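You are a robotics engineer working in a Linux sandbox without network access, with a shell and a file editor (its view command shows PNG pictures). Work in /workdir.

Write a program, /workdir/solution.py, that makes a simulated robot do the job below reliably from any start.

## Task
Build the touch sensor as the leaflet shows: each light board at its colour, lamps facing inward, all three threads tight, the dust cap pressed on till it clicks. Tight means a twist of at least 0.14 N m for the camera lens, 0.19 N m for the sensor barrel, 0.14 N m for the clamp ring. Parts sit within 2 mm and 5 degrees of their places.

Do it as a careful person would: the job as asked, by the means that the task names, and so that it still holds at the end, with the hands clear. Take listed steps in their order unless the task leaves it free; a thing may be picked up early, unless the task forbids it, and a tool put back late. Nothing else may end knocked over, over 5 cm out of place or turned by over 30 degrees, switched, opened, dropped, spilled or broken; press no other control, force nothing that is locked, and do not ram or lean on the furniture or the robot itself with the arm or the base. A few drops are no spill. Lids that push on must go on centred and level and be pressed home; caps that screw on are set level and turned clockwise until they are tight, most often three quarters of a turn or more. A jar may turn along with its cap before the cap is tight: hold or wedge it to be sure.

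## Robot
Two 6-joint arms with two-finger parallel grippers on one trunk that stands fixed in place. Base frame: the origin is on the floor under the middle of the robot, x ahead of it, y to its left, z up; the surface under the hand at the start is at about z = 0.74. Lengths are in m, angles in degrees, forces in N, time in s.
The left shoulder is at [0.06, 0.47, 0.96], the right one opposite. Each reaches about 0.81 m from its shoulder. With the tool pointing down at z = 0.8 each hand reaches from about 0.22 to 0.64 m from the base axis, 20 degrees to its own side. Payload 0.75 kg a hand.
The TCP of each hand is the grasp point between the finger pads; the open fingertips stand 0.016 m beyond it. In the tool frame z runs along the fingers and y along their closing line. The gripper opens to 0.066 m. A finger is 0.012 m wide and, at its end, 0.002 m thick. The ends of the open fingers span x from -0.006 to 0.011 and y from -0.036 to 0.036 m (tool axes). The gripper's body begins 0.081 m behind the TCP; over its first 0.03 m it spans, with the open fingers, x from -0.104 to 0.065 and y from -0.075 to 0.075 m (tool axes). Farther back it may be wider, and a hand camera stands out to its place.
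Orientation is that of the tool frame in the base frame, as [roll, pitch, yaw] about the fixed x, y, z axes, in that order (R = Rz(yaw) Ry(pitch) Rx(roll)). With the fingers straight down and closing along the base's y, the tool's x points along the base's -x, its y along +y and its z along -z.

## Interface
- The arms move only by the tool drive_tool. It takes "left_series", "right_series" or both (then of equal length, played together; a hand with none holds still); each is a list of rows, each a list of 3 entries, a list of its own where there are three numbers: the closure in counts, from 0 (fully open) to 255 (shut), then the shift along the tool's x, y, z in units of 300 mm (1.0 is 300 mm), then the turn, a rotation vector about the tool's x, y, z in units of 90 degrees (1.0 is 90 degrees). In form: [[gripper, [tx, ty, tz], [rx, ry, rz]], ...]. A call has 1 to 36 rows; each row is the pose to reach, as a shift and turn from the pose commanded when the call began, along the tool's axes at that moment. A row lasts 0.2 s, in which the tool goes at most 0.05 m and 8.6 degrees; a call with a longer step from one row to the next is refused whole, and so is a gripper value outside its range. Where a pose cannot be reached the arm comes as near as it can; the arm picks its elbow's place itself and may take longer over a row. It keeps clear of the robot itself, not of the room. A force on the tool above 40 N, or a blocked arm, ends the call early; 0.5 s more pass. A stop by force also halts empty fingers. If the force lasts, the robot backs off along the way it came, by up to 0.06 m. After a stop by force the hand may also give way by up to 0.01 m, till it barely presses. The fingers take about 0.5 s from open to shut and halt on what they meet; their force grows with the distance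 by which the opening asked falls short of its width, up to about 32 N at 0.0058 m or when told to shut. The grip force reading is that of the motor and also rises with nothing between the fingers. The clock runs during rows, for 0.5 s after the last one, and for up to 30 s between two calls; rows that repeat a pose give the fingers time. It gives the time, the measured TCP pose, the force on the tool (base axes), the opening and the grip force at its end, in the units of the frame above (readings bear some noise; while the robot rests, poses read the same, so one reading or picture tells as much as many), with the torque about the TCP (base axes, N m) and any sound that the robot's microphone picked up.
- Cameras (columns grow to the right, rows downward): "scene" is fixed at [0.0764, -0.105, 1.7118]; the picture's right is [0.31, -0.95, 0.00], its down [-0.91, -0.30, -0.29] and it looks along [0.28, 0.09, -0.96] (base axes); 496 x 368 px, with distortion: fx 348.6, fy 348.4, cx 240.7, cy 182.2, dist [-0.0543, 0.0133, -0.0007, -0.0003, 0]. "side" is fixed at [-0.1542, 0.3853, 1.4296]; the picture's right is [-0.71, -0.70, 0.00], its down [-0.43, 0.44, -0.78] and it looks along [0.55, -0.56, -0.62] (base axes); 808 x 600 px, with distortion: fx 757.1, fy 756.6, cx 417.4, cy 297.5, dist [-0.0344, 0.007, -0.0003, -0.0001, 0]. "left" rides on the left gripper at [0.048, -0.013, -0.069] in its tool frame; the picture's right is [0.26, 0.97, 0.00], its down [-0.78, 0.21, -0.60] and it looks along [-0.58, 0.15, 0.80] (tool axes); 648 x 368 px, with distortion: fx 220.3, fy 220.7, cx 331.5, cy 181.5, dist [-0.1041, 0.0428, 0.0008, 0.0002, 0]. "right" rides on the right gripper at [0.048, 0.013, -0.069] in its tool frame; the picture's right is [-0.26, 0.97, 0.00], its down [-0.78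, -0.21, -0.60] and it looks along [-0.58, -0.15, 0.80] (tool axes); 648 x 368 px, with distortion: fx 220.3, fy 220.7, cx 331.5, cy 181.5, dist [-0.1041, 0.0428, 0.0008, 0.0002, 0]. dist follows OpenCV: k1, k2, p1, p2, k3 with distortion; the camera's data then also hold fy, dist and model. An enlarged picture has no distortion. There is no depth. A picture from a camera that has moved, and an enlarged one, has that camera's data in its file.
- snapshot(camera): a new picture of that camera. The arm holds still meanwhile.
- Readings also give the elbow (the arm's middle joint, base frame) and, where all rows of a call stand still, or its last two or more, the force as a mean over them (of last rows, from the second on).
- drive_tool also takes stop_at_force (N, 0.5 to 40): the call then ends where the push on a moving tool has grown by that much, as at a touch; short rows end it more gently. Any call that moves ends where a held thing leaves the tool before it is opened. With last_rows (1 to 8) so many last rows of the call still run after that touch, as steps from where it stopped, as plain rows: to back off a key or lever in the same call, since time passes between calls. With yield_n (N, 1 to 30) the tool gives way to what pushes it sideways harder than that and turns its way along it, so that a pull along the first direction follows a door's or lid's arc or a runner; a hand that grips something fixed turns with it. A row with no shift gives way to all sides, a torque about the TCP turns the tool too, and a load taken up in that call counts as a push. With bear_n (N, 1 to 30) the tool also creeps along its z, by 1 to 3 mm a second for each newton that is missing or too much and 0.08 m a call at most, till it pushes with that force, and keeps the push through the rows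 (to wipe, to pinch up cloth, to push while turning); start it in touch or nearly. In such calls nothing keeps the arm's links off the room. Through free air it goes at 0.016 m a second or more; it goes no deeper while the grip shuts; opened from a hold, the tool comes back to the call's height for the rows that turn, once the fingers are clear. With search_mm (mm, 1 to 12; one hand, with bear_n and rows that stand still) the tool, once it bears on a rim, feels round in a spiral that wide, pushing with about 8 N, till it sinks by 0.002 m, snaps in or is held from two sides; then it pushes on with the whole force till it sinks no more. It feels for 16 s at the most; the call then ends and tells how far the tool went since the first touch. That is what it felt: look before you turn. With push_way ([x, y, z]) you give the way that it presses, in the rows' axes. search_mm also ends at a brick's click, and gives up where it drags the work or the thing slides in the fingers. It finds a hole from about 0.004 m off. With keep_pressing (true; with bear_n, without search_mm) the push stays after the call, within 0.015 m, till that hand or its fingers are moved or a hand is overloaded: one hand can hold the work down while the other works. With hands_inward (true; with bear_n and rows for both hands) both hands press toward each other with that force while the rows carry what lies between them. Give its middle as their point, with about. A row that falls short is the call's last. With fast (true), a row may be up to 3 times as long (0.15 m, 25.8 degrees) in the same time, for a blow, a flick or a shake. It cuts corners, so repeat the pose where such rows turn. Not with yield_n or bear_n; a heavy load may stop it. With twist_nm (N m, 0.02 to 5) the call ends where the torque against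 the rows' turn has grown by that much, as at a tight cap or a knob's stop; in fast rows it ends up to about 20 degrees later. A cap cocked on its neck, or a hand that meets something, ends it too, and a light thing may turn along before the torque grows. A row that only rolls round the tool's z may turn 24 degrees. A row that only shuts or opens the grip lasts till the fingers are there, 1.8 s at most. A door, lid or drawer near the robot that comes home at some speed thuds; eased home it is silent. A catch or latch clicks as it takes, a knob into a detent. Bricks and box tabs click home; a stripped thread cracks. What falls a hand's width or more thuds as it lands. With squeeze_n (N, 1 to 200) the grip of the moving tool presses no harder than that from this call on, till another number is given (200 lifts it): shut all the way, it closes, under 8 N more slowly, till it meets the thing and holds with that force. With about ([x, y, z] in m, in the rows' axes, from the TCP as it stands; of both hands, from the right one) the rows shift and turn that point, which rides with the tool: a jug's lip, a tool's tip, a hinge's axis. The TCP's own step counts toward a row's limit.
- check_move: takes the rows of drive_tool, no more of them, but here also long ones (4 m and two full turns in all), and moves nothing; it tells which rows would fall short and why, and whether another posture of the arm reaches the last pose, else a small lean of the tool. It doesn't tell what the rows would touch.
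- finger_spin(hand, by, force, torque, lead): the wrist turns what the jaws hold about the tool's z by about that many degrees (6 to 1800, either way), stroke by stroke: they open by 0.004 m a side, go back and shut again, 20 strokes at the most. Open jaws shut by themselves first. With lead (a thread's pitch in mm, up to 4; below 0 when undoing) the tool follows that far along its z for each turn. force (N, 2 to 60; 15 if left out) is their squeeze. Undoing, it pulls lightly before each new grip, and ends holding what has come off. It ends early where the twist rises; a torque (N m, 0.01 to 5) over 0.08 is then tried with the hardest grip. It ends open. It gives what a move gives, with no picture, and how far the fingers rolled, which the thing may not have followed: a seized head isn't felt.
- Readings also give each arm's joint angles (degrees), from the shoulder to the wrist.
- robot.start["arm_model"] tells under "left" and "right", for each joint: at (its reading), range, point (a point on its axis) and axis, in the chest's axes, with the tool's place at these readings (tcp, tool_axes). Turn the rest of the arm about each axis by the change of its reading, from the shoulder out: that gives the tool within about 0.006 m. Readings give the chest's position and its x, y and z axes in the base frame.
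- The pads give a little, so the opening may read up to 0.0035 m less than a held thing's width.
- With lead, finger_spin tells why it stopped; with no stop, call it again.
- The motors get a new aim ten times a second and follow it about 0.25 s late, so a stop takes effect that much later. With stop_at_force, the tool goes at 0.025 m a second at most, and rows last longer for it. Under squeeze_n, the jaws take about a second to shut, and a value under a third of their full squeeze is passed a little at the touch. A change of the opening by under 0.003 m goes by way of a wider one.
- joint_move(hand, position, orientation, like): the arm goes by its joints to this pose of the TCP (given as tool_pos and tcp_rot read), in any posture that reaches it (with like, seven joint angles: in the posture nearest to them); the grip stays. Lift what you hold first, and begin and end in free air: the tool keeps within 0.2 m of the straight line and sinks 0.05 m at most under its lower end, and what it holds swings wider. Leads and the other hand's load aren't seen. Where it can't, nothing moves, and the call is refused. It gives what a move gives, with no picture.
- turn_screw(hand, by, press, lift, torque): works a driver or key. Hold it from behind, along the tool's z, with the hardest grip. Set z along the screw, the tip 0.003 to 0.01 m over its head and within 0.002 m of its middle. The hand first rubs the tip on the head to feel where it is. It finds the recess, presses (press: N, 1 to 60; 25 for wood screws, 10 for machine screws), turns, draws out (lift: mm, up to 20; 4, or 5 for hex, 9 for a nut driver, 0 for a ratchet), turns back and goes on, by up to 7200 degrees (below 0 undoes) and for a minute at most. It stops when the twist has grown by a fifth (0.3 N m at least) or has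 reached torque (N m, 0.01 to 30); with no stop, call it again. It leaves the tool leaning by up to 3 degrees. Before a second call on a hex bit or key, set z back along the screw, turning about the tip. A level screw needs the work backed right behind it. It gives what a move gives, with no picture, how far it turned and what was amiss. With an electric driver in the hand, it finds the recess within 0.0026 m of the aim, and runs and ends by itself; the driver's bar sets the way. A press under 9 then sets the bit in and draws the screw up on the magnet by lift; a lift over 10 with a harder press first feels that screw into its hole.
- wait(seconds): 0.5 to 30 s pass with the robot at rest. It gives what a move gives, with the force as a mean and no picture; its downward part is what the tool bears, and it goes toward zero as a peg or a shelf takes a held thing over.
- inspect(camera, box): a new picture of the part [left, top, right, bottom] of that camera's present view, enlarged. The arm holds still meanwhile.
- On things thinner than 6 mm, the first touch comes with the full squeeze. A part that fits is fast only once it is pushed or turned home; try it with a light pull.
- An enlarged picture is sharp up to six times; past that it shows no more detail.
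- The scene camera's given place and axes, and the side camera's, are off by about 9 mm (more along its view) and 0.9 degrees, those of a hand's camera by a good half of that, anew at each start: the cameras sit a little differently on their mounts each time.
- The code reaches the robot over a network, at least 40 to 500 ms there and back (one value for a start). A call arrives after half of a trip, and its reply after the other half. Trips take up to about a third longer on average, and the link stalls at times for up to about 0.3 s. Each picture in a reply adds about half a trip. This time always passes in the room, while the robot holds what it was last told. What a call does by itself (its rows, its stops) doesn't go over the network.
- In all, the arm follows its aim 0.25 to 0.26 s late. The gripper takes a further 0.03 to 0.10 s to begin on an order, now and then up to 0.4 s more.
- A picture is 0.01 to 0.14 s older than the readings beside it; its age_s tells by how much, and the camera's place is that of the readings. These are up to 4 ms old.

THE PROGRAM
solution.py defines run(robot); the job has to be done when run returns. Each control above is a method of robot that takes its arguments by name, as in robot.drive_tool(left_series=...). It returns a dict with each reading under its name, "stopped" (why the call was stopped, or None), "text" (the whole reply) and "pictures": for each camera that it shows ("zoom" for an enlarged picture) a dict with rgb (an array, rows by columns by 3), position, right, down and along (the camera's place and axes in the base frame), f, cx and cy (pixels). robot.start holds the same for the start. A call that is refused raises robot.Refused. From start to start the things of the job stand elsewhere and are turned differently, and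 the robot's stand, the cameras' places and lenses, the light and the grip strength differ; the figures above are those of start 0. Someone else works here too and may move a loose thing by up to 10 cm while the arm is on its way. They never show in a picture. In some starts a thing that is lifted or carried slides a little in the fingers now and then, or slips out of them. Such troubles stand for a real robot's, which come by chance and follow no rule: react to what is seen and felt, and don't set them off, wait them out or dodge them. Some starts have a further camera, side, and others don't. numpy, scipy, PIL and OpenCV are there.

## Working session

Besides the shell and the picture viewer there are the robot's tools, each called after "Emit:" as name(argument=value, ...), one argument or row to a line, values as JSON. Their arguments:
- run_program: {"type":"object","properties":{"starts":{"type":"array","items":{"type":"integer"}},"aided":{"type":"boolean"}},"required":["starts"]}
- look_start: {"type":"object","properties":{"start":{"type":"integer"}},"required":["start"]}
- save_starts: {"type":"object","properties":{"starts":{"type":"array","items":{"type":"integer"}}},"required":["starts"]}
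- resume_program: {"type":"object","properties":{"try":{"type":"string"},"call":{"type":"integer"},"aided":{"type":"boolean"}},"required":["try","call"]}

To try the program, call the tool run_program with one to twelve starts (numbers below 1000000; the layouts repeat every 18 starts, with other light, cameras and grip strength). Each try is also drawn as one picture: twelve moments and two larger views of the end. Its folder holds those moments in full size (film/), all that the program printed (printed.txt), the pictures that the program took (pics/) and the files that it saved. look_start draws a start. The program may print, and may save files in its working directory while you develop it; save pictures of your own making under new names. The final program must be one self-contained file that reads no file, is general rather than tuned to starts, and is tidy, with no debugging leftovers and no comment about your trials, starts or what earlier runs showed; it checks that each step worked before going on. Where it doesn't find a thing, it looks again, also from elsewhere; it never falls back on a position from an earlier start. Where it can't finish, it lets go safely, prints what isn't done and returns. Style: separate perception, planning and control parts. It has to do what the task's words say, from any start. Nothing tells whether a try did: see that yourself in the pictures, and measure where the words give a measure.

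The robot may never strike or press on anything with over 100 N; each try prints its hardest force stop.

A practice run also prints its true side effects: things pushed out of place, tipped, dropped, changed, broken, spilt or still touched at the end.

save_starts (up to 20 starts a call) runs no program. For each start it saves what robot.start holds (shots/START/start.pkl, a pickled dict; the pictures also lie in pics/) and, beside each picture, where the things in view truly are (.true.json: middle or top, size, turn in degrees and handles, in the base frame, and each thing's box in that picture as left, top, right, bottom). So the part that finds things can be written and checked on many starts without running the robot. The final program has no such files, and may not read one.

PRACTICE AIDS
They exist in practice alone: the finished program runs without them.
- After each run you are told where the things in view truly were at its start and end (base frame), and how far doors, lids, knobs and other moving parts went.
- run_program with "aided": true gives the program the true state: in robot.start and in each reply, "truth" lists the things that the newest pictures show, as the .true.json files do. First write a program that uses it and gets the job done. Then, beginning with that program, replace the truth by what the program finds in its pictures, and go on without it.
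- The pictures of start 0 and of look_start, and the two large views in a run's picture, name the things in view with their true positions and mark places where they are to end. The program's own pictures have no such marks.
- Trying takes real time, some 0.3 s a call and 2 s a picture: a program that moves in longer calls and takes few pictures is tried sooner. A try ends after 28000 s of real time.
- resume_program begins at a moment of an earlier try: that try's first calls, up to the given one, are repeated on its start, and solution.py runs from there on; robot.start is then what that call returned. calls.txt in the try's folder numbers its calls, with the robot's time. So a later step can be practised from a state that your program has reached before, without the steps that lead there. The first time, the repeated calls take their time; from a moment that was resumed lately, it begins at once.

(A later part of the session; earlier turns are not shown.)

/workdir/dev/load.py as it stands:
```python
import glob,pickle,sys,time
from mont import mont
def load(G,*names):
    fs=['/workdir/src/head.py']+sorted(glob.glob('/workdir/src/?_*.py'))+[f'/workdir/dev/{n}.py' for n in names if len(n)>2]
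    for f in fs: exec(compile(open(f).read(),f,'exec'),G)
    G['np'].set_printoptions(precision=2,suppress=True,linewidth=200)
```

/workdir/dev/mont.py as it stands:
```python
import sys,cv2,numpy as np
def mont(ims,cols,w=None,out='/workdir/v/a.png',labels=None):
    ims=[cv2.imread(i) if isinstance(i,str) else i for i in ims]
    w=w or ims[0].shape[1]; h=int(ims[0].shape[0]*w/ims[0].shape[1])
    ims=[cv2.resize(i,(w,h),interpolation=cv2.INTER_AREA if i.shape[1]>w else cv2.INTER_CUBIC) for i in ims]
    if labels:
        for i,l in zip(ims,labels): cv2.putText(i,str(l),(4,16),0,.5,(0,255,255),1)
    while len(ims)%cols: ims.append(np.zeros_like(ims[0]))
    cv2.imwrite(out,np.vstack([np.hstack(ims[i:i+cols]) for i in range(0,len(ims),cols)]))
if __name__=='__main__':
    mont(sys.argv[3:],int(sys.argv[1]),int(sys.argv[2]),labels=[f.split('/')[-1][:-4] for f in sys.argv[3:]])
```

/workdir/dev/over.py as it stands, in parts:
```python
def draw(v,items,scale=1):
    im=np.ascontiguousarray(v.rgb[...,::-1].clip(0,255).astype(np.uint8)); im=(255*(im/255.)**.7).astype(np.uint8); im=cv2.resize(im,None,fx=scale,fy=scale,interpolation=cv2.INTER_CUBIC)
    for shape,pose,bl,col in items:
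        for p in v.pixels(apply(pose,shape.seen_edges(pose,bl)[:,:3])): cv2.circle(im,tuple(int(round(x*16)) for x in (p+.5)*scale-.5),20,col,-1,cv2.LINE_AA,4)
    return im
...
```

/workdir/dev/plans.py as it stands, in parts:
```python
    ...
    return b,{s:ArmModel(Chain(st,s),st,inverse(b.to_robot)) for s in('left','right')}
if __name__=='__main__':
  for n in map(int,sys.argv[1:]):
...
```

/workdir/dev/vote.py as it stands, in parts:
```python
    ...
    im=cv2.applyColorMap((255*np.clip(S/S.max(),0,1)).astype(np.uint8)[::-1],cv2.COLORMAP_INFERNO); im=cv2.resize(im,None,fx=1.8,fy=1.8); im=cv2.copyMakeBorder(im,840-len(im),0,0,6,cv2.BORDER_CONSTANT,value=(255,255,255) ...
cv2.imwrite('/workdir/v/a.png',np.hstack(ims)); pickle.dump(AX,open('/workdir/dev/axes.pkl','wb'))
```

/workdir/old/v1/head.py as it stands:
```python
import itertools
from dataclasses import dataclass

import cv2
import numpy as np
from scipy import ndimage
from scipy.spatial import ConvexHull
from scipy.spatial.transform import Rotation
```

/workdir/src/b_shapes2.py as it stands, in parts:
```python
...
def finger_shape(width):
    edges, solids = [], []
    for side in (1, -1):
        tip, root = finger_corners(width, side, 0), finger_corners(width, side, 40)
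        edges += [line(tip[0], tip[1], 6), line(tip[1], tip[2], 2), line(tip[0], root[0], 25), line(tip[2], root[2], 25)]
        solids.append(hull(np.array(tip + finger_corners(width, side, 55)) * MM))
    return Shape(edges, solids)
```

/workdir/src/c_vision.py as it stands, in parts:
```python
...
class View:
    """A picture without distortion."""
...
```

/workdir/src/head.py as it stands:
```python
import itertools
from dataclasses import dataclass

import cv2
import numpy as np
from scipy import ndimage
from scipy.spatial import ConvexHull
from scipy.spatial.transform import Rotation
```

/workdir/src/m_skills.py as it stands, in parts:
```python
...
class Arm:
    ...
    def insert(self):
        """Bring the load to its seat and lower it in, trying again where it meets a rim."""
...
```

Emit:
run_program(
  starts=[9,3,8],
  aided=true,
)

```text
start 9: the program ran to its end; ended at 1384 s after 611 calls; force stops 6, the hardest at 40 N; side effects: none; picture: runs/031_start9/film.png
truly, at the start (base frame, m): camera module middle [0.402, 0.3, 0.751], turned 57.0 degrees; diffuser ring middle [0.503, -0.064, 0.746], turned 69.0 degrees; red light board middle [0.342, 0.202, 0.76], turned -90.0 degrees; green light board middle [0.342, 0.298, 0.76], turned -90.0 degrees; blue light board middle [0.342, 0.25, 0.76], turned -90.0 degrees; clear window middle [0.359, -0.002, 0.746], turned -160.0 degrees; gel dome middle [0.352, -0.09, 0.749], turned 13.0 degrees; camera lens middle [0.378, 0.101, 0.746], turned 98.0 degrees; sensor barrel middle [0.315, 0.113, 0.761], turned 177.0 degrees; clamp ring middle [0.484, 0.2, 0.749], turned 76.0 degrees; dust cap middle [0.435, -0.092, 0.749], turned -132.0 degrees; tennis ball middle [0.523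, 0.355, 0.777], turned -90.0 degrees; orange plug middle [0.444, 0.458, 0.746], turned -90.0 degrees; orange lead middle [0.346, 0.5, 0.743]; orange plug middle [0.444, 0.542, 0.746], turned -90.0 degrees; green plug middle [0.445, 0.601, 0.747], turned -90.0 degrees
truly, at the end (base frame, m): camera module middle [0.448, 0.1, 0.769], turned 178.0 degrees; diffuser ring middle [0.449, 0.1, 0.782], turned 6.0 degrees; red light board middle [0.465, 0.1, 0.772], turned -90.0 degrees; green light board middle [0.439, 0.114, 0.772], turned 30.0 degrees; blue light board middle [0.44, 0.085, 0.772], turned 150.0 degrees; clear window middle [0.448, 0.1, 0.798], turned -105.0 degrees; gel dome middle [0.448, 0.1, 0.814], turned -8.0 degrees; camera lens middle [0.448, 0.1, 0.782], turned -112.0 degrees; sensor barrel middle [0.448, 0.1, 0.777], turned -44.0 degrees; clamp ring middle [0.448, 0.1, 0.801], turned -173.0 degrees; dust cap middle [0.448, 0.1, 0.819], turned -36.0 degrees; green lead middle [0.346, 0.643, 0.743]; orange lead middle [0.346, 0.5, 0.743]; green plug middle [0.445, 0.601, 0.747], turned -90.0 degrees; orange plug middle [0.444, 0.542, 0.746], turned -90.0 degrees; green plug middle [0.445, 0.685, 0.747], turned -90.0 degrees
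Trying again: the clear window is 3.3 mm and 0.2 degrees off its seat.
Trying again: the dust cap has not clicked.
Trying again: the dust cap has not clicked.
Trying again: the dust cap has not clicked.
Trying again: the dust cap has not clicked.
Trying again: the dust cap has not clicked.
Giving up: the dust cap has not clicked.
Not done: press the dust cap
real 1604 s, cpu 58 s, sim 1384 s, 611 calls

start 3: the program ran to its end; ended at 726 s after 314 calls; force stops 1, the hardest at 40 N; side effects: none; picture: runs/031_start3/film.png
truly, at the start (base frame, m): camera module middle [0.312, 0.018, 0.751], turned -84.0 degrees; diffuser ring middle [0.509, -0.05, 0.746], turned -82.0 degrees; red light board middle [0.342, 0.102, 0.76], turned -90.0 degrees; green light board middle [0.342, 0.198, 0.76], turned -90.0 degrees; blue light board middle [0.342, 0.15, 0.76], turned -90.0 degrees; clear window middle [0.437, -0.136, 0.746], turned -98.0 degrees; gel dome middle [0.522, -0.202, 0.749], turned -61.0 degrees; camera lens middle [0.283, -0.085, 0.746], turned 77.0 degrees; sensor barrel middle [0.456, 0.158, 0.761], turned 99.0 degrees; clamp ring middle [0.304, -0.229, 0.749], turned 3.0 degrees; dust cap middle [0.445, -0.211, 0.749], turned -176.0 degrees; tennis ball middle [0.523, 0.255, 0.777], turned -90.0 degrees; orange plug middle [0.444, 0.358, 0.746], turned -90.0 degrees; orange lead middle [0.346, 0.4, 0.743]; orange plug middle [0.444, 0.442, 0.746], turned -90.0 degrees; green plug middle [0.445, 0.501, 0.747], turned -90.0 degrees
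truly, at the end (base frame, m): camera module middle [0.447, 0.0, 0.772], turned 178.0 degrees; diffuser ring middle [0.509, -0.05, 0.746], turned -82.0 degrees; red light board middle [0.342, 0.102, 0.76], turned -90.0 degrees; green light board middle [0.342, 0.198, 0.76], turned -90.0 degrees; blue light board middle [0.342, 0.15, 0.76], turned -90.0 degrees; clear window middle [0.437, -0.136, 0.746], turned -98.0 degrees; gel dome middle [0.522, -0.202, 0.749], turned -61.0 degrees; camera lens middle [0.447, 0.013, 0.775], turned 139.0 degrees; sensor barrel middle [0.456, 0.158, 0.761], turned 99.0 degrees; clamp ring middle [0.304, -0.229, 0.749], turned 3.0 degrees; dust cap middle [0.445, -0.211, 0.749], turned -176.0 degrees; green lead middle [0.346, 0.543, 0.743]; green plug middle [0.445, 0.585, 0.747], turned -90.0 degrees; white plug middle [0.444, 0.645, 0.746], turned -90.0 degrees; green plug middle [0.445, 0.501, 0.747], turned -90.0 degrees; orange lead middle [0.346, 0.4, 0.743]
Trying again: the fingers have lost the camera lens.
Trying again: the fingers are held up on their way down.
Trying again: the fingers have lost the camera lens.
Trying again: the fingers are held up on their way down.
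Trying again: the fingers have lost the camera lens.
Giving up: the fingers have lost the camera lens.
Not done: tighten the camera lens; place the diffuser ring; place the red light board; place the green light board; place the blue light board; place the sensor barrel; tighten the sensor barrel; place the clear window; place the gel dome; place the clamp ring; tighten the clamp ring; place the dust cap; press the dust cap
real 852 s, cpu 25 s, sim 726 s, 314 calls

start 8: the program ran to its end; ended at 2510 s after 1192 calls; force stops 6, the hardest at 40 N; side effects: none; picture: runs/031_start8/film.png
truly, at the start (base frame, m): camera module middle [0.35, -0.057, 0.751], turned 165.0 degrees; diffuser ring middle [0.586, -0.026, 0.746], turned 165.0 degrees; red light board middle [0.392, 0.102, 0.76], turned -90.0 degrees; green light board middle [0.392, 0.198, 0.76], turned -90.0 degrees; blue light board middle [0.392, 0.15, 0.76], turned -90.0 degrees; clear window middle [0.383, 0.044, 0.746], turned -87.0 degrees; gel dome middle [0.369, -0.238, 0.749], turned 180.0 degrees; camera lens middle [0.474, -0.229, 0.746], turned -177.0 degrees; sensor barrel middle [0.406, -0.152, 0.761], turned -76.0 degrees; clamp ring middle [0.55, 0.099, 0.749], turned -60.0 degrees; dust cap middle [0.521, -0.161, 0.749], turned 170.0 degrees; tennis ball middle [0.573, 0.255, 0.777], turned -90.0 degrees; orange plug middle [0.494, 0.358, 0.746], turned -90.0 degrees; orange lead middle [0.396, 0.4, 0.743]; orange plug middle [0.494, 0.442, 0.746], turned -90.0 degrees
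truly, at the end (base frame, m): camera module middle [0.498, 0.0, 0.769], turned 90.0 degrees; diffuser ring middle [0.499, 0.001, 0.782], turned 125.0 degrees; red light board middle [0.515, 0.0, 0.773], turned -90.0 degrees; green light board middle [0.489, 0.015, 0.773], turned 30.0 degrees; blue light board middle [0.49, -0.015, 0.772], turned 150.0 degrees; clear window middle [0.498, 0.0, 0.798], turned 73.0 degrees; gel dome middle [0.498, 0.0, 0.814], turned -31.0 degrees; camera lens middle [0.498, 0.0, 0.782], turned -27.0 degrees; sensor barrel middle [0.498, 0.0, 0.777], turned 70.0 degrees; clamp ring middle [0.498, 0.0, 0.801], turned -87.0 degrees; dust cap middle [0.498, 0.0, 0.819], turned -115.0 degrees; green lead middle [0.396, 0.543, 0.743]; green plug middle [0.495, 0.585, 0.747], turned -90.0 degrees; white plug middle [0.494, 0.645, 0.746], turned -90.0 degrees; green plug middle [0.495, 0.501, 0.747], turned -90.0 degrees; orange lead middle [0.396, 0.4, 0.743]
Trying again: the fingers have lost the camera lens.
Trying again: the fingers have lost the camera lens.
Trying again: the fingers have lost the camera lens.
Trying again: the fingers have lost the camera lens.
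Trying again: the diffuser ring is 4.2 mm and 12.1 degrees off its seat.
Trying again: the blue light board is 1.6 mm and 4.6 degrees off its seat.
Trying again: the clear window is not in the fingers.
Trying again: the dust cap has not clicked.
Trying again: the dust cap has not clicked.
Trying again: the dust cap has not clicked.
Trying again: the dust cap has not clicked.
Trying again: the dust cap has not clicked.
Giving up: the dust cap has not clicked.
Not done: press the dust cap
real 3080 s, cpu 66 s, sim 2510 s, 1192 calls
```

```bash
cd /workdir; grep -n -A24 "^PRESS" runs/031_start9/out.txt | head -42 | cut -c1-200; grep -E "INSPECT|^KEEP|^PLACE|^SCREW" runs/031_start9/out.txt | grep -v KEEP | cut -c1-170 | head -32
```

```text
288:PRESS left t 1178
289-  travel#499 right [ 0.1 -0.6  0.1][-0.1 -0.2 -0. ] [-29.9 -15.6 114.5   0.2  80.2 -12.8]
290-  travel#500 left [-0.1 -0.8 -0.8][ 0.  0. -0.] [44.7 39.2 67.9 -2.4 67.4 -0.8]
291-   push 6 [-0.2  0.9 -1.2][-0.1  0.  -0.2] [ 1.  -1.  16.7] ['heard: snap']
292-   push 10 [ 0.   1.  -1.3][-0.1  0.  -0.2] [ 11.8 -11.4  26. ] 
293-   STOPPED stopped in row 5 (left hand): the force on the tool passed its limit at 40 N (the readings are from after the stop); the commanded pose is now the measured one
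294-   push 14 [-0.2  0.7 -0.7][-0.3 -0.1 -0.2] [ 5.6 -5.9  1.2] ['stops so far: 1, the hardest at 40 N', 'stopped in row 5 (left hand): the force on the tool passed its limit at 40 N (the readings ar
295-   see#513 base 0.86 159 [ 0.2 -0.  -0.1][-0.4 -0.4 -0. ]
296-   see#514 dust cap 0.84 88 [0.  0.  0.6][-0.  -0.3  0. ]
297-  INSPECT dust cap [ 0.  -0.   0.6][-0.3  0.1  0. ] TRUTH [448. 100.] z [71. 88.] yaw -36.0 tilt 0
298-Trying again: the dust cap has not clicked.
299:PRESS left t 1220
300-  travel#519 left [-0.   0.1 -0.2][ 0.1  0.4 -0.4] [44.5 39.3 67.7 -2.1 67.7 -1.5]
301-   push 6 [-0.6  0.1 -0.4][-0.   0.1 -0.4] [ 7.4 -8.  15.8] ['stops so far: 1, the hardest at 40 N']
302-   push 10 [-0.6  0.3 -0.3][-0.1  0.1 -0.3] [-0.7  1.3 18.9] ['stops so far: 1, the hardest at 40 N']
303-   push 14 [-0.5  0.3 -0.6][-0.1  0.1 -0.3] [ 5.2 -4.1 29.3] ['stops so far: 1, the hardest at 40 N']
304-   STOPPED stopped in row 5 (left hand): the force on the tool passed its limit at 40 N (the readings are from after the stop); the commanded pose is now the measured one
305-   push 18 [-0.7 -0.2  0.1][-0.2  0.1 -0.3] [ 5.5 -5.3  2.7] ['stops so far: 2, the hardest at 40 N', 'stopped in row 5 (left hand): the force on the tool passed its limit at 40 N (the readings ar
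306-   see#531 base 0.86 155 [ 0.1 -0.  -0.1][-0.5 -0.4 -0. ]
307-   see#532 dust cap 0.85 88 [-0.1  0.1  0.5][ 0.  -0.3  0. ]
308-  INSPECT dust cap [0.1 0.1 0.5][-0.3  0.   0. ] TRUTH [448. 100.] z [71. 88.] yaw -36.0 tilt 0
309-Trying again: the dust cap has not clicked.
310:PRESS left t 1252
311-  travel#537 left [-0.6  0.6 -0.2][-0.   0.  -0.4] [44.6 38.9 68.5 -2.3 67.1 -1.3]
312-   push 6 [-0.2  0.6 -0.1][-0.1  0.   0.2] [ 0.3 -0.2 14.3] ['stops so far: 2, the hardest at 40 N']
313-   push 10 [-0.   0.8 -0.2][-0.3  0.   0.2] [ 11.3 -10.9  25.4] ['stops so far: 2, the hardest at 40 N']
314-   push 14 [-0.1  0.9 -0.3][-0.3  0.   0.3] [ 9.6 -9.5 30.7] ['stops so far: 2, the hardest at 40 N']
315-   STOPPED stopped in row 5 (left hand): the force on the tool passed its limit at 40 N (the readings are from after the stop); the commanded pose is now the measured one
316-   push 18 [-0.3  0.4  0.4][-0.4 -0.   0.2] [ 6.2 -6.2  2.2] ['stops so far: 3, the hardest at 40 N', 'stopped in row 5 (left hand): the force on the tool passed its limit at 40 N (the readings ar
317-   see#551 base 0.86 158 [ 0.3 -0.2 -0.3][-0.5 -0.4 -0. ]
318-   see#552 dust cap 0.84 88 [ 0.1 -0.1  0.4][ 0.  -0.3  0. ]
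319-  INSPECT dust cap [-0.1 -0.1  0.4][-0.3  0.   0. ] TRUTH [448. 100.] z [71. 88.] yaw -36.0 tilt 0
320-Trying again: the dust cap has not clicked.
321:PRESS left t 1284
322-  travel#557 left [-0.9  0.9  0.3][0.4 0.3 0.3] [44.7 39.2 67.8 -2.4 67.9 -0.6]
323-   push 6 [ 0.2  1.8 -0.4][-0.   0.4 -0.3] [ 1.4 -1.  16.6] ['stops so far: 3, the hardest at 40 N']
324-   push 10 [ 0.3  1.9 -0.5][-0.   0.4 -0.3] [ 11.6 -11.1  24.7] ['stops so far: 3, the hardest at 40 N']
325-   push 14 [ 0.4  2.1 -0.4][-0.1  0.4 -0.2] [ 2.9 -2.5 29.5] ['stops so far: 3, the hardest at 40 N']
326-   STOPPED stopped in row 3 (left hand): the force on the tool passed its limit at 40 N (the readings are from after the stop); the commanded pose is now the measured one
327-   push 18 [0.1 1.6 0.2][-0.2  0.4 -0.3] [ 4.5 -4.1  3.5] ['stops so far: 4, the hardest at 40 N', 'stopped in row 3 (left hand): the force on the tool passed its limit at 40 N (the readings are f
328-   see#570 base 0.85 159 [ 0.1 -0.1 -0.1][-0.5 -0.4 -0. ]
329-   see#571 dust cap 0.84 88 [-0.1  0.1  0.6][ 0.1 -0.3  0. ]
PLACE camera module l0 c0.0 t 108
  INSPECT camera module [-1.  -0.4  1. ][-0.3  0.5 -0.4] TRUTH [448. 100.] z [18. 40.] yaw 179.0 tilt 0
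PLACE camera lens l0 c0.0 t 153
  INSPECT camera lens [ 0.5  0.3 -0.2][-0.1  0.6  0. ] TRUTH [448. 100.] z [39. 51.] yaw -145.0 tilt 0
SCREW camera lens left lean -0 sweep 335 t 198
  INSPECT camera lens [ 0.  -0.8  1.2][-3.  -1.8 -0.1] TRUTH [448. 100.] z [36. 48.] yaw -113.0 tilt 0
PLACE diffuser ring r50 c2.1 t 373
  INSPECT diffuser ring [-0.1  0.7  0.4][-0.1 -0.  -0. ] TRUTH [449. 100.] z [36. 48.] yaw 6.0 tilt 0
PLACE red light board l5 c0.4 az0 lo22 ah5 dr2 t 425
  INSPECT red light board [-0.2 -0.3  0.7][ 0.1 -1.   0.1] TRUTH [465. 100.] z [18. 47.] yaw -90.0 tilt 0
PLACE green light board l0 c0.1 az0 lo20 ah5 dr0 t 478
  INSPECT green light board [0.  0.4 0.9][-0.2 -2.3 -0. ] TRUTH [439. 114.] z [18. 47.] yaw 30.0 tilt 2
PLACE blue light board l0 c0.1 az0 lo20 ah5 dr0 t 524
  INSPECT blue light board [-0.3  0.4  0.9][ 0.   0.1 -0.2] TRUTH [440.  85.] z [18. 47.] yaw 150.0 tilt 0
PLACE sensor barrel l0 c0.0 t 571
  INSPECT sensor barrel [-0.3 -0.2 -0. ][-0.1  0.   0. ] TRUTH [448. 100.] z [19. 61.] yaw -74.0 tilt 0
SCREW sensor barrel left lean -0 sweep 335 t 618
  INSPECT sensor barrel [-0.4 -0.4  0.7][-0.1  0.   0. ] TRUTH [448. 100.] z [16. 58.] yaw -44.0 tilt 0
PLACE clear window l10 c1.0 t 793
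  INSPECT clear window [2.4 2.2 0.9][-0.2 -0.1 -0. ] TRUTH [448. 100.] z [52. 64.] yaw -148.0 tilt 0
PLACE clear window l0 c3.0 t 832
  INSPECT clear window [-0.8  0.1 -0.4][ 0.7  4.7 -0. ] TRUTH [448. 100.] z [52. 64.] yaw -105.0 tilt 0
PLACE gel dome l25 c0.6 t 865
  INSPECT gel dome [-0.3  0.7  0.8][ 0.1  0.1 -0. ] TRUTH [449. 100.] z [64. 83.] yaw -8.0 tilt 0
PLACE clamp ring l0 c0.0 t 905
  INSPECT clamp ring [0.  0.3 0.4][ 0.2  0.2 -0. ] TRUTH [448. 100.] z [55. 73.] yaw 157.0 tilt 0
SCREW clamp ring left lean -0 sweep 335 t 950
  INSPECT clamp ring [0.  0.1 0.4][-0.1 -0.1  0. ] TRUTH [448. 100.] z [52. 70.] yaw -173.0 tilt 0
PLACE dust cap r40 c1.8 t 1124
  INSPECT dust cap [0.2 0.1 0.3][-0.2 -0.4 -0. ] TRUTH [448. 100.] z [72. 89.] yaw -36.0 tilt 0
  INSPECT dust cap [ 0.  -0.   0.6][-0.3  0.1  0. ] TRUTH [448. 100.] z [71. 88.] yaw -36.0 tilt 0
  INSPECT dust cap [0.1 0.1 0.5][-0.3  0.   0. ] TRUTH [448. 100.] z [71. 88.] yaw -36.0 tilt 0
```

```bash
cd /workdir; awk '/^PLACE camera lens/,/^Trying/' runs/031_start3/out.txt | cut -c1-150; grep -B7 -m2 "^Trying" runs/031_start8/out.txt | cut -c1-150
```

```text
PLACE camera lens l20 c0.3 t 164
  travel#74 left [-1.1  2.9 -4.3][ 0.6  0.1 -0. ] [68.8 48.5 69.6 -0.5 41.4 -0.1]
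   see#75 camera lens 0.79 88 [ 1.1  0.9 -0.2][ 0.4 -0.3  0. ]
   see#76 camera lens 0.67 88 [0.1 0.  0.1][ 0.3 -0.3  0. ]
  at grip [0.4 0.6 0.5][ 0.3  0.  -0. ]
  gripped 15.1 17.1
  travel#82 left [0.1 0.3 0.7][ 0.1  0.2 -0.1] [52.2 47.7 63.5 -5.6 48.  14.3]
   see#84 base 0.90 279 [ 0.2 -0.2 -0.1][-0.  0. -0.]
   see#85 camera lens held 0.64 71 [-2.9  0.3  1.2][ 0.2 -0.2 -0.1]
   sunk#86 to 42.6 [-0.5  0.1 41. ][ 0.1  0.2 -0.2]
   sunk#87 to 37.9 [-0.3  0.2 38.4][ 0.   0.2 -0. ]
   see#93 base 0.90 309 [-0.1  0.2 -0.2][ 0.2  0.1 -0. ]
   see#94 camera lens 0.63 87 [ 0.4 -0.4 -0.2][-0.7 -0.5 -0. ]
  INSPECT camera lens [ 0.2 -0.6 -0.2][-0.8 -0.1 -0. ] TRUTH [448.   0.] z [39. 51.] yaw 75.0 tilt 0
KEEP tighten camera lens call 94
SCREW camera lens left lean 25 sweep 120 t 203
  travel#95 left [-1.  -0.5 -0.9][-0.3  0.2  0. ] [ 58.4  55.4  49.9 -25.3  65.7  76.4]
   see#96 base 0.91 281 [0.1 0.1 0.1][-0.1  0.  -0. ]
   stroke#101 150 twist 0.03 lag5 0.3 w 15.1 [ 0.5  0.1 -2.7][0.2 0.  0.1] 
   regrip [-0.2 -1.3  0.7][-0.3 -0.3 -0.2]
   stroke#110 270 twist 0.02 lag5 0.6 w 15.1 [-0.3 -0.6 -0.4][0.2 0.  0. ] 
   regrip [-1.  -1.   0.3][ 0.  -0.1 -0.2]
   stroke#117 390 twist 0.11 lag5 0.4 w 15.1 [-0.   0.2 -1.1][ 0.1 -0.   0.1] 
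   regrip [-0.8 -1.  -0.8][-0.  -0.1 -0.1]
   stroke#124 510 twist 0.01 lag5 0.5 w 15.1 [-0.2 -0.1 -0.9][ 0.1 -0.2  0.3] 
   regrip [-0.9 -1.1  0.8][ 0.1 -0.  -0.1]
   stroke#132 630 twist 0.05 lag5 0.5 w 15.1 [-0.1 -0.3 -1. ][0.  0.2 0.2] 
   regrip [-0.2 -0.4  0.1][ 0.2  0.1 -0.1]
   stroke#140 750 twist -0.00 lag5 0.3 w 15.1 [-0.5  0.1 -0.3][ 0.1 -0.3  0. ] 
   regrip [-1.1 -0.5 -1.7][-0.2 -0.   0.2]
   stroke#147 870 twist 0.12 lag5 0.3 w 15.1 [ 0.3  1.  -1.4][0.1 0.  0.2] 
   regrip [-0.7 -0.7  0.1][ 0.2  0.1 -0.1]
   stroke#153 990 twist 0.06 lag5 0.2 w 15.1 [-0.2 -0.5  0. ][-0.1  0.1 -0.2] 
   regrip [-0.3 -0.2 -0.4][-0.  -0.2  0.2]
   stroke#160 1065 twist 0.01 lag5 0.2 w 15.1 [-0.2  0.5 -1.1][ 0.3  0.2 -0.2] 
   stroke#161 1110 twist 0.18 lag5 0.9 w 15.1 [-0.1 -0.5 -1. ][0.2 0.2 0.3] 
   regrip [ 0.7 -1.1  3. ][-0.7 -0.7 -0. ]
   stroke#169 1160 twist 0.11 lag5 0.3 w 14.8 [-0.2 -2.1  1.4][-0.5 -0.1  0.1] 
   regrip [ 0.8 -1.4  4.7][-0.2 -0.4  0. ]
   STOPPED stopped in row 11 (left hand): the held thing left the tool; the commanded pose is now the measured one
   stroke#178 1210 twist 0.05 lag5 -0.0 w 0.0 [-0.3 -7.2  5.3][-1.2 -0.4  7.6] ['stopped in row 11 (left hand): the held thing left the tool; the comm
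Trying again: the fingers have lost the camera lens.
   stroke#160 1050 twist -0.11 lag5 -0.6 w 15.1 [0.9 0.7 1.4][ 0.4 -0.1  0.1] 
   stroke#161 1080 twist 0.16 lag5 -0.4 w 15.1 [0.9 0.3 1.3][ 0.3 -0.1  0. ] 
   regrip [ 0.  -0.2 -0.3][-0.1 -0.3  0.3]
   stroke#167 1155 twist -0.01 lag5 -0.3 w 15.1 [0.5 0.4 0.5][-0.  -0.2 -0.1] 
   regrip [2.4 1.6 5.5][ 0.8 -0.1  0.1]
   STOPPED stopped in row 12 (right hand): the held thing left the tool; the commanded pose is now the measured one
   stroke#175 1205 twist -0.07 lag5 0.0 w 0.0 [7.9 2.  7.4][ 0.9 -0.9  6.9] ['stopped in row 12 (right hand): the held thing left the tool; the comman
Trying again: the fingers have lost the camera lens.
--
   regrip [-0.4 -0.7 -0.1][-0.2  0.3  0.1]
   stroke#245 1155 twist 0.17 lag5 -0.6 w 15.1 [1.  0.7 0.2][ 0.1 -0.   0. ] 
   regrip [-0.2  0.   0.9][0.1 0.2 0. ]
   stroke#254 1205 twist 0.20 lag5 -0.3 w 14.8 [0.  0.2 0.4][-0.  -0.2  0.2] 
   regrip [3.5 3.1 6.2][ 1.  -0.5 -0. ]
   STOPPED stopped in row 8 (right hand): the held thing left the tool; the commanded pose is now the measured one
   stroke#262 1255 twist 0.12 lag5 -0.1 w 0.0 [3.5 7.7 8.1][ 1.4 -0.7 30.3] ['stopped in row 8 (right hand): the held thing left the tool; the command
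Trying again: the fingers have lost the camera lens.
```

```bash
cd /workdir; awk '/^PLACE diffuser/,/^Trying/' runs/031_start8/out.txt | head -22| cut -c1-130; echo; awk '/^PLACE blue/,/^PLACE sensor/' runs/031_start8/out.txt | grep -E "PLACE|sunk|straighten|INSP|held" | cut -c1-130; echo; awk '/^PLACE clear/,/^PLACE gel/' runs/031_start8/out.txt | grep -v base | cut -c1-150
```

```text
PLACE diffuser ring r45 c2.3 t 1311
  travel#579 right [-1.8  0.4 -2.2][-0.1  0.3  0.1] [ 33.9  57.7  60.6  46.4  25.7 -61.8]
   see#580 diffuser ring 0.82 120 [ 0.5 -0.3  0.3][-0. -0.  0.]
   see#581 diffuser ring 0.80 120 [-0.1 -0.   0.2][-0.1 -0.   0. ]
  at grip [-0.4 -0.3 -1.8][ 0.1  0.1 -0.1]
  gripped 24.5 18.2
  travel#588 right [-2.9  1.1 -4.7][0.1 0.5 0.1] [ 55.5  49.2  69.5 -48.8  39.1  78. ]
   see#590 base 0.91 217 [-0.1 -0.1 -0.2][-0.1  0.   0. ]
   see#591 diffuser ring held 0.81 105 [-0.6  0.   0.4][-0.1 -0.2  0.1]
   sunk#592 to 50.7 [-1.8  2.8 48.8][0.2 0.  0. ]
   sunk#593 to 35.6 [ 0.4  5.  47.7][ 0.9 -0.7  0.6]
   see#597 diffuser ring held 0.77 100 [ 0.1 -0.4 -1.3][ 1.7  5.1 -2. ]
   sunk#598 to 50.7 [-2.   1.1 48.1][0.1 0.3 0.1]
   sunk#599 to 35.6 [ 3.2  2.5 44.8][ 0.7 -0.6 -0. ]
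   see#606 base 0.91 185 [-0.  -0.3  0.2][-0.1  0.   0. ]
   see#607 diffuser ring 0.27 118 [0.1 0.8 4.6][ 0.1  3.7 -0.1]
  travel#608 right [-0.   1.9  0.8][ 0.3 -0.3 -0.1] [ 53.7  45.6  66.7 -19.8  51.8  56.1]
   see#609 base 0.94 310 [-0.  -0.   0.2][-0.  0. -0.]
   see#610 diffuser ring 0.39 119 [-1.1  0.4  5.1][-0.7  9.7 -0.3]
  travel#611 right [-0.1 -0.8 -2.9][-0.4  0.2  0.1] [ 35.8  51.7  55.7  25.8  58.  -63.3]
   see#612 base 0.88 318 [-0.2 -0.   0.1][0.1 0.  0.1]
   see#613 diffuser ring 0.81 119 [2.5 0.7 1.8][-0.1 12.1 -0.6]

PLACE blue light board l-25 c6.8 az-90 lo25 ah5 dr4 t 1531
   see#702 blue light board held 0.88 42 [ 1.  -0.   1.8][-0.2  1.4  0.3]
   sunk#703 to 43.6 [-1.8  2.8 35.6][0.5 0.4 0.5]
   sunk#704 to 28.2 [-0.3  0.  26.7][-0.  -0.2 -0.2]
   sunk#705 to 23.8 [ 0.7 -0.5 26.6][-0.2 -0.1  0.2]
   see#708 blue light board held 0.82 35 [-0.5 -0.1 -0.4][ 0.4 -1.3 -0.2]
   straighten [-0.4 -0.1  0.6][-1.2  0.2  0.8]
  INSPECT blue light board [2.5 0.2 0.9][-0.2 -4.6  0.9] TRUTH [490. -15.] z [18. 47.] yaw 151.0 tilt 0
PLACE blue light board r25 c0.7 az-180 lo20 ah-2 dr0 t 1575
   see#727 blue light board held 0.81 53 [-2.4 -0.1  1. ][ 1.1 -6.2  0.2]
   sunk#728 to 43.6 [-3.4 -0.7 40.5][-0.2  0.   0.3]
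   sunk#729 to 28.2 [-0.6 -0.4 24.9][ 0.1 -0.1  0.1]
   sunk#730 to 18.0 [ 0.4 -0.7 19.1][-0.   0.1 -0.1]
   see#731 blue light board held 0.97 29 [-0.3  0.1  0.5][-0.6  0.2  0.4]
   straighten [0.1 0.3 0.4][-0.7 -0.2 -0.3]
  INSPECT blue light board [0.1 0.1 0.9][ 0.3  0.4 -0.1] TRUTH [490. -15.] z [18. 47.] yaw 150.0 tilt 0
PLACE sensor barrel r30 c0.7 t 1624

PLACE clear window r30 c0.9 t 1907
  travel#869 right [-5.7  1.5 -2.9][0.2 0.3 0. ] [ 64.8  51.1  66.8 -28.6  47.2  68.4]
   see#870 clear window 0.64 152 [-0.   0.2 -0.3][ 0. -0. -0.]
   see#871 clear window 0.67 152 [-0.1 -0.  -0. ][ 0.  -0.1 -0. ]
  at grip [-0.7 -1.4 -0. ][-0.1 -0.  -0.3]
  gripped 44.3 19.3
   STOPPED stopped in row 13 (right hand): the held thing left the tool; the commanded pose is now the measured one
  travel#876 right [-20.    8.2  -0.6][-0.9  1.4 -3.4] [49.6 46.5 64.  -5.5 41.6 15.6]
Trying again: the clear window is not in the fingers.
  travel#883 right [ 0.  -0.7  1.6][-0.3 -0.1 -0.1] [-29.4 -12.3 111.    3.1  81.1 -12.6]
  boards () [[], [], []]
  found dust cap 2.66 [  23.3 -160.4    0. ]
  found gel dome 2.46 [-128.3 -237.4    0. ]
  found clamp ring 2.46 [51.5 98.8  0. ]
  found clear window 2.05 [-151.   44.    0.]
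PLACE clear window r30 c0.9 t 1938
  travel#892 right [-0.4  2.2 -1.4][-0.  -0.1  0. ] [ 50.9  51.   66.8  37.6  52.8 -86.7]
   see#893 clear window 0.73 152 [ 0.1 -0.2 -0.3][-0.1 -0.   0. ]
   see#894 clear window 0.74 152 [-0. -0. -0.][-0.1 -0.   0. ]
  at grip [-0.3  1.8  0.5][ 0.4 -0.1 -0.2]
  gripped 44.3 18.3
  travel#899 right [-0.4  0.4 -3.4][-0.1  0.3 -0.2] [47.1 46.9 64.1 -2.4 39.7  8. ]
   see#902 clear window held 0.59 139 [-0.7  0.   0.2][ 0.   0.3 -0. ]
   sunk#903 to 60.7 [-1.9  1.3 58.1][-0.1  0.3  0. ]
   sunk#904 to 55.7 [-0.7 -0.8 53.1][-0.1  0.1  0.1]
   see#910 clear window 0.73 124 [-0.8 -0.8  0.8][ 0.  -0.1  0. ]
  INSPECT clear window [-0.1  1.1  0.8][-0.1  0.   0. ] TRUTH [497.   0.] z [52. 64.] yaw 73.0 tilt 180
KEEP place gel dome call 910
PLACE gel dome r30 c0.5 t 1976
```

```bash
cd /workdir; cat > dev/fits.py <<'E'
# fits.py RUN cols width calls... : draw the fits made on these pictures
import sys; sys.path.insert(0,'/workdir/dev')
from load import *
load(globals(),'over')
def loadlog(r):
    L=pickle.load(open(f'/workdir/runs/{r}/log.pkl','rb')); Z={e['n']:e['zoom'] for e in L if e['tag']=='call' and e.get('zoom')}
    return L,Z
def viewof(z): return View(dict(z,rgb=cv2.imdecode(z['rgb'],1)))
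if __name__=='__main__':
    cols,w=int(sys.argv[1]),int(sys.argv[2]); ims=[]
    for a in sys.argv[3:]:
        if '_' in a: L,Z=loadlog(a); continue
        raw=a.endswith('r'); n=int(a.rstrip('r')); v=viewof(Z[n])
        items=[] if raw else [(globals()[e['shape'][0]] if e['shape'] else finger_shape(e['width']),e['pose'],e['bl'],(0,0,255)) for e in L if e['tag']=='fit' and e['n']==n]
        im=draw(v,items,1); m=(im.shape[1]-int(im.shape[0]*1.2))//2; im=im[:,m:im.shape[1]-m]; im=cv2.resize(im,(w,int(w/1.2)),interpolation=cv2.INTER_AREA); cv2.putText(im,a,(4,14),0,.5,(0,255,255),1); ims.append(im)
    while len(ims)%cols: ims.append(ims[0]*0)
    cv2.imwrite('/workdir/v/a.png',np.vstack([np.hstack(ims[i:i+cols]) for i in range(0,len(ims),cols)]))
E
grep -E "see#.*window" runs/031_start9/out.txt | cut -c1-100
```

```text
   see#332 clear window 0.67 152 [1.  0.3 0.6][-0.1 -0.1  0. ]
   see#333 clear window 0.67 152 [-0.1  0.   0.1][-0.1 -0.1 -0. ]
   see#342 clear window held 0.53 139 [-0.3 -0.   0.1][-0.2 -0.1  0. ]
   see#351 clear window 0.58 120 [-2.6  1.9  0.9][ 0.2 -0.2 -0. ]
   see#363 clear window held 0.52 140 [ 0.6 -0.1  0. ][ 0.2  0.2 -0. ]
   see#371 clear window 0.59 96 [ 0.6 -0.6 -0.4][-3.6 -3.1 -0. ]
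```

```bash
cd /workdir; ls; ls src dev runs | head -80; wc -l src/*.py
```

```text
dev
old
pics
runs
shots
solution.py
src
start0
v
dev:
__pycache__
axes.pkl
b.sh
build.py
bundle.py
crops.py
fit0.py
fitparts.py
fits.py
jplot.py
lags.py
lib.py
load.py
mont.py
noise.py
noise2.py
over.py
parts.pkl
parts2.pkl
pics.py
plans.py
plot.py
replay.py
spy.py
svy.py
t5.py
trace.py
vote.py
x_1.py
x_2.py
x_cal.py
x_ctl.py
x_phys.py
x_sysid.py
x_views.py
x_w.py

runs:
002_start0
003_start0
004_start0
005_start0
005_start1
005_start2
005_start3
005_start4
005_start5
005_start6
005_start7
005_start8
006_start12
006_start13
006_start15
007_start2
007_start4
008_start4
009_start4
010_start4
011_start2
012_start12
012_start2
013_start2
013_start8
014_start2
014_start8
015_start4
016_start4
017_start8
018_start4
019_start8
020_start0
020_start8
021_start8
022_start8
023_start11
023_start2
023_start9
024_start11
024_start8
  149 src/a_geometry.py
  119 src/b_shapes.py
   79 src/b_shapes2.py
  163 src/c_vision.py
  182 src/c_vision2.py
  178 src/d_kinematics.py
  142 src/e_parts.py
  157 src/f_bench.py
  165 src/h_planning.py
    8 src/head.py
  196 src/k_control.py
  326 src/m_skills.py
  129 src/n_job.py
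 1993 total
```

```bash
cd /workdir; cat src/head.py src/k_control.py
```

```text
import itertools
from dataclasses import dataclass

import cv2
import numpy as np
from scipy import ndimage
from scipy.spatial import ConvexHull
from scipy.spatial.transform import Rotation
# ======================================================================
# Control: motions of one hand
# ======================================================================
ROW_SHIFT, ROW_TURN, MOST_ROWS = 0.048, 8.3 * DEG, 36
JOINT_PACE = np.array([4, 4, 7, 8, 7, 9]) * DEG
JOINT_STIFFNESS = np.array([3, 2.4, 3, 0.75, 1.6, 0.16]) / DEG


def eased(count):
    """Shares of a way that begin and end slowly."""
    share = np.arange(1, count + 1) / count
    return share ** 2 * (3 - 2 * share)


class Play:
    """The band in which each soft joint may rest, as its angle less its order.

    A joint that moves forward sits at the low edge and one that moves back at the high edge.
    """

    def __init__(self, chain):
        self.chain = chain
        self.learnt = np.zeros((2, 6))

    def edges(self, angles):
        tool = self.chain.pose(angles)
        reach = norm((tool[:3, 3] - WRIST_LENGTH * tool[:3, 2] - self.chain.shoulder)[:2])
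        usual = np.array([[-0.18, -0.38 + 1.2 * reach, -0.15, -0.12, -0.1, -0.2],
                          [0.2, 0.28 + 5.1 * reach, 0.8, 0.12, 0.3, 0.2]]) * DEG
        return usual + self.learnt

    def learn(self, angles, lag, moved, rate):
        """Shift the edges toward what the joints showed after they had moved by so much."""
        low, high = self.edges(angles)
        width = high - low
        clear = np.abs(moved) > 0.08 * DEG + 0.04 * width
        to_low = np.where((clear & (moved > 0)) | (lag < low), lag - low, 0)
        to_high = np.where((clear & (moved < 0)) | (lag > high), lag - high, 0)
        self.learnt += rate * np.array([to_low + 0.7 * to_high, to_high + 0.7 * to_low])
        narrowing = self.learnt[0] - self.learnt[1]
        usual = width + narrowing
        excess = narrowing - np.clip(narrowing, -0.3 * usual, 0.3 * usual)
        self.learnt += np.array([-excess, excess]) / 2


class Hand:
    """Moves one arm's hand to poses in the frame of the sensor's base."""

    def __init__(self, robot, side):
        self.robot = robot
        self.side = side
        self.chain = Chain(robot.start, side)
        self.play = Play(self.chain)
        self.usual_play = None
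        self.model = None
        self.closure = 0
        self.aim = read_pose(robot.start, side)
        self.take(robot.start)

    def take(self, reading):
        self.reading = reading
        self.angles = self.chain.measured(reading)
        self.width = reading[self.side + "_grip_width"]
        self.just_read = True

    @property
    def pose(self):
        return self.model.hand(self.angles)

    @property
    def orders(self):
        return self.chain.solve(self.aim, self.angles)

    @property
    def lag(self):
        return self.angles - self.orders

    @property
    def twist(self):
        """The clockwise twist that the hand puts on an upright axis, as its last joint feels it."""
        along = read_pose(self.reading, self.side)[:3, 2]
        return float(np.dot(self.reading[self.side + "_ft_torque"], along) / along[2])

    def swing(self, tool):
        """Go by the joints to a pose of the tool in the robot's frame."""
        turn = Rotation.from_matrix(tool[:3, :3]).as_euler("xyz", degrees=True)
        self.take(self.robot.joint_move(hand=self.side, position=tool[:3, 3].tolist(), orientation=turn.tolist()))
        self.aim = tool
        if self.usual_play is not None:
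            self.play.learnt, self.usual_play = self.usual_play, None

    def send(self, aims, **options):
        """Order these poses of the tool, one a row; gives the reason if the arm was stopped.

        After a stop the orders count from where the tool is, so the play centres there until a swing.
        """
        rows = []
        for a, b in zip([self.aim] + aims, aims):
            step = difference(b, a)
            count = int(max(norm(step[:3]) / ROW_SHIFT, norm(step[3:]) / ROW_TURN)) + 1
            rows += [nudged(a, step * (i + 1) / count) for i in range(count)]
        for first in range(0, len(rows), MOST_ROWS):
            steps = [inverse(self.aim) @ aim for aim in rows[first:first + MOST_ROWS]]
            series = [[self.closure, (step[:3, 3] / 0.3).tolist(), (rotation_vector(step[:3, :3]) / (90 * DEG)).tolist()]
                      for step in steps]
            reading = self.robot.drive_tool(**{self.side + "_series": series}, **options)
            self.take(reading)
            self.aim = rows[first:first + MOST_ROWS][-1]
            if reading["stopped"]:
                self.aim = read_pose(reading, self.side)
                if self.usual_play is None:
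                    self.usual_play = self.play.learnt.copy()
                self.play.learnt -= self.play.edges(self.angles).mean(axis=0)
                print("   STOPPED", reading["stopped"])  #D
                return reading["stopped"]
        return None

    def follow(self, path, **options):
        """Go through these joint angles, ordering each joint ahead by its play."""
        before, lag, aims = self.angles, self.lag, []
        for angles in path:
            low, high = self.play.edges(angles)
            step = angles - before
            wanted = lag + (np.where(step > 0, low, high) - lag) * np.minimum(np.abs(step) / (0.06 * DEG), 1)
            if not aims:
                aims.append(self.chain.pose(before - wanted))
            aims.append(self.chain.pose(angles - wanted))
            before, lag = angles, wanted
        moved = path[-1] - (path[-3] if len(path) > 2 else self.angles)
        stopped = self.send(aims, **options)
        if not stopped and np.abs(self.angles - path[-1]).max() < 1.2 * DEG:
            self.play.learn(self.angles, self.lag, moved, 0.12)
        return stopped

    def line(self, poses, pace):
        """Joint angles along straight lines through the poses, at most the pace a row, easing in and out."""
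        corners = [self.pose] + list(poses)
        steps = [difference(b, a) for a, b in zip(corners, poses)]
        ends = np.cumsum([0] + [max(norm(step[:3]), norm(step[3:]) * WRIST_LENGTH, 1e-6) for step in steps])
        path, angles = [], self.angles
        for way in ends[-1] * eased(int(1.5 * ends[-1] / pace) + 2):
            i = min(np.searchsorted(ends, way) - 1, len(steps) - 1)
            angles = self.model.solve(nudged(corners[i], steps[i] * (way - ends[i]) / (ends[i + 1] - ends[i])), angles)
            path.append(angles)
        return path

    def glide(self, poses, pace=15 * MM, **options):
        return self.follow(self.line(poses, pace), **options)

    def sweep(self, postures):
        """Go by the joints through these postures."""
        corners = np.array([self.angles, *postures])
        ends = np.cumsum([0, *(np.abs(np.diff(corners, axis=0)) / JOINT_PACE).max(axis=1) + 1e-6])
        ways = ends[-1] * eased(int(1.5 * ends[-1]) + 2)
        return self.follow(list(np.transpose([np.interp(ways, ends, joint) for joint in corners.T])))

    def slide(self, shifts, pace, **options):
        """Shift the orders through these points, keeping the ordered axes as they are."""
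        corners = np.vstack([np.zeros(3), shifts]) @ self.model.stand(self.model.errors)[:3, :3]
        ends = np.cumsum([0, *np.linalg.norm(np.diff(corners, axis=0), axis=1) + 1e-9])
        ways = np.linspace(0, ends[-1], int(ends[-1] / pace) + 2)[1:]
        points = np.transpose([np.interp(ways, ends, axis) for axis in corners.T])
        return self.send([shifted(self.aim, point) for point in points], **options)

    def lower(self, goal):
        """Creep down to the goal's height unless something holds the hand up; gives the height left."""
        miss = difference(goal, self.pose)[:3]
        budget = 4 * MM - miss[2]
        while miss[2] < -0.8 * MM and budget > 0:
            step = min(-miss[2] - 0.2 * MM, budget + 1 * MM)
            self.slide([np.r_[0.6 * miss[:2], -step]], 1.5 * MM)
            budget -= max(step, 1.5 * MM)
            miss = difference(goal, self.pose)[:3]
        return -miss[2]

    def push(self, angles, force, rows):
        """Bear straight down with a force, by winding up the joints that rest at these angles."""
        windup = self.chain.motion(angles)[1][2] * -force / JOINT_STIFFNESS
        low, high = self.play.edges(angles)
        orders = angles + windup - np.clip((low + high) / 2 - 3 * windup, low, high)
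        return self.send([self.chain.pose(step) for step in np.linspace(self.orders, orders, rows + 1)[1:]])

    def relax(self):
        """Order each joint to the middle of its play, where it neither pushes nor creeps."""
        return self.send([self.chain.pose(self.angles - self.play.edges(self.angles).mean(axis=0))] * 2)

    def grip(self, width, **options):
        self.closure = int(round(255 * (1 - np.clip(width / FULL_OPENING, 0, 1))))
        return self.send([self.aim], **options)

    def look(self, centre=None, radius=None):
        """An enlarged picture of a ball, given in the camera's frame; gives it and the joint angles."""
        view = enlarged(self.robot, self.side, centre, radius)
        self.angles = self.model.angles_at(view, self.angles, self.just_read)
        self.just_read = False
        return view, self.angles
```

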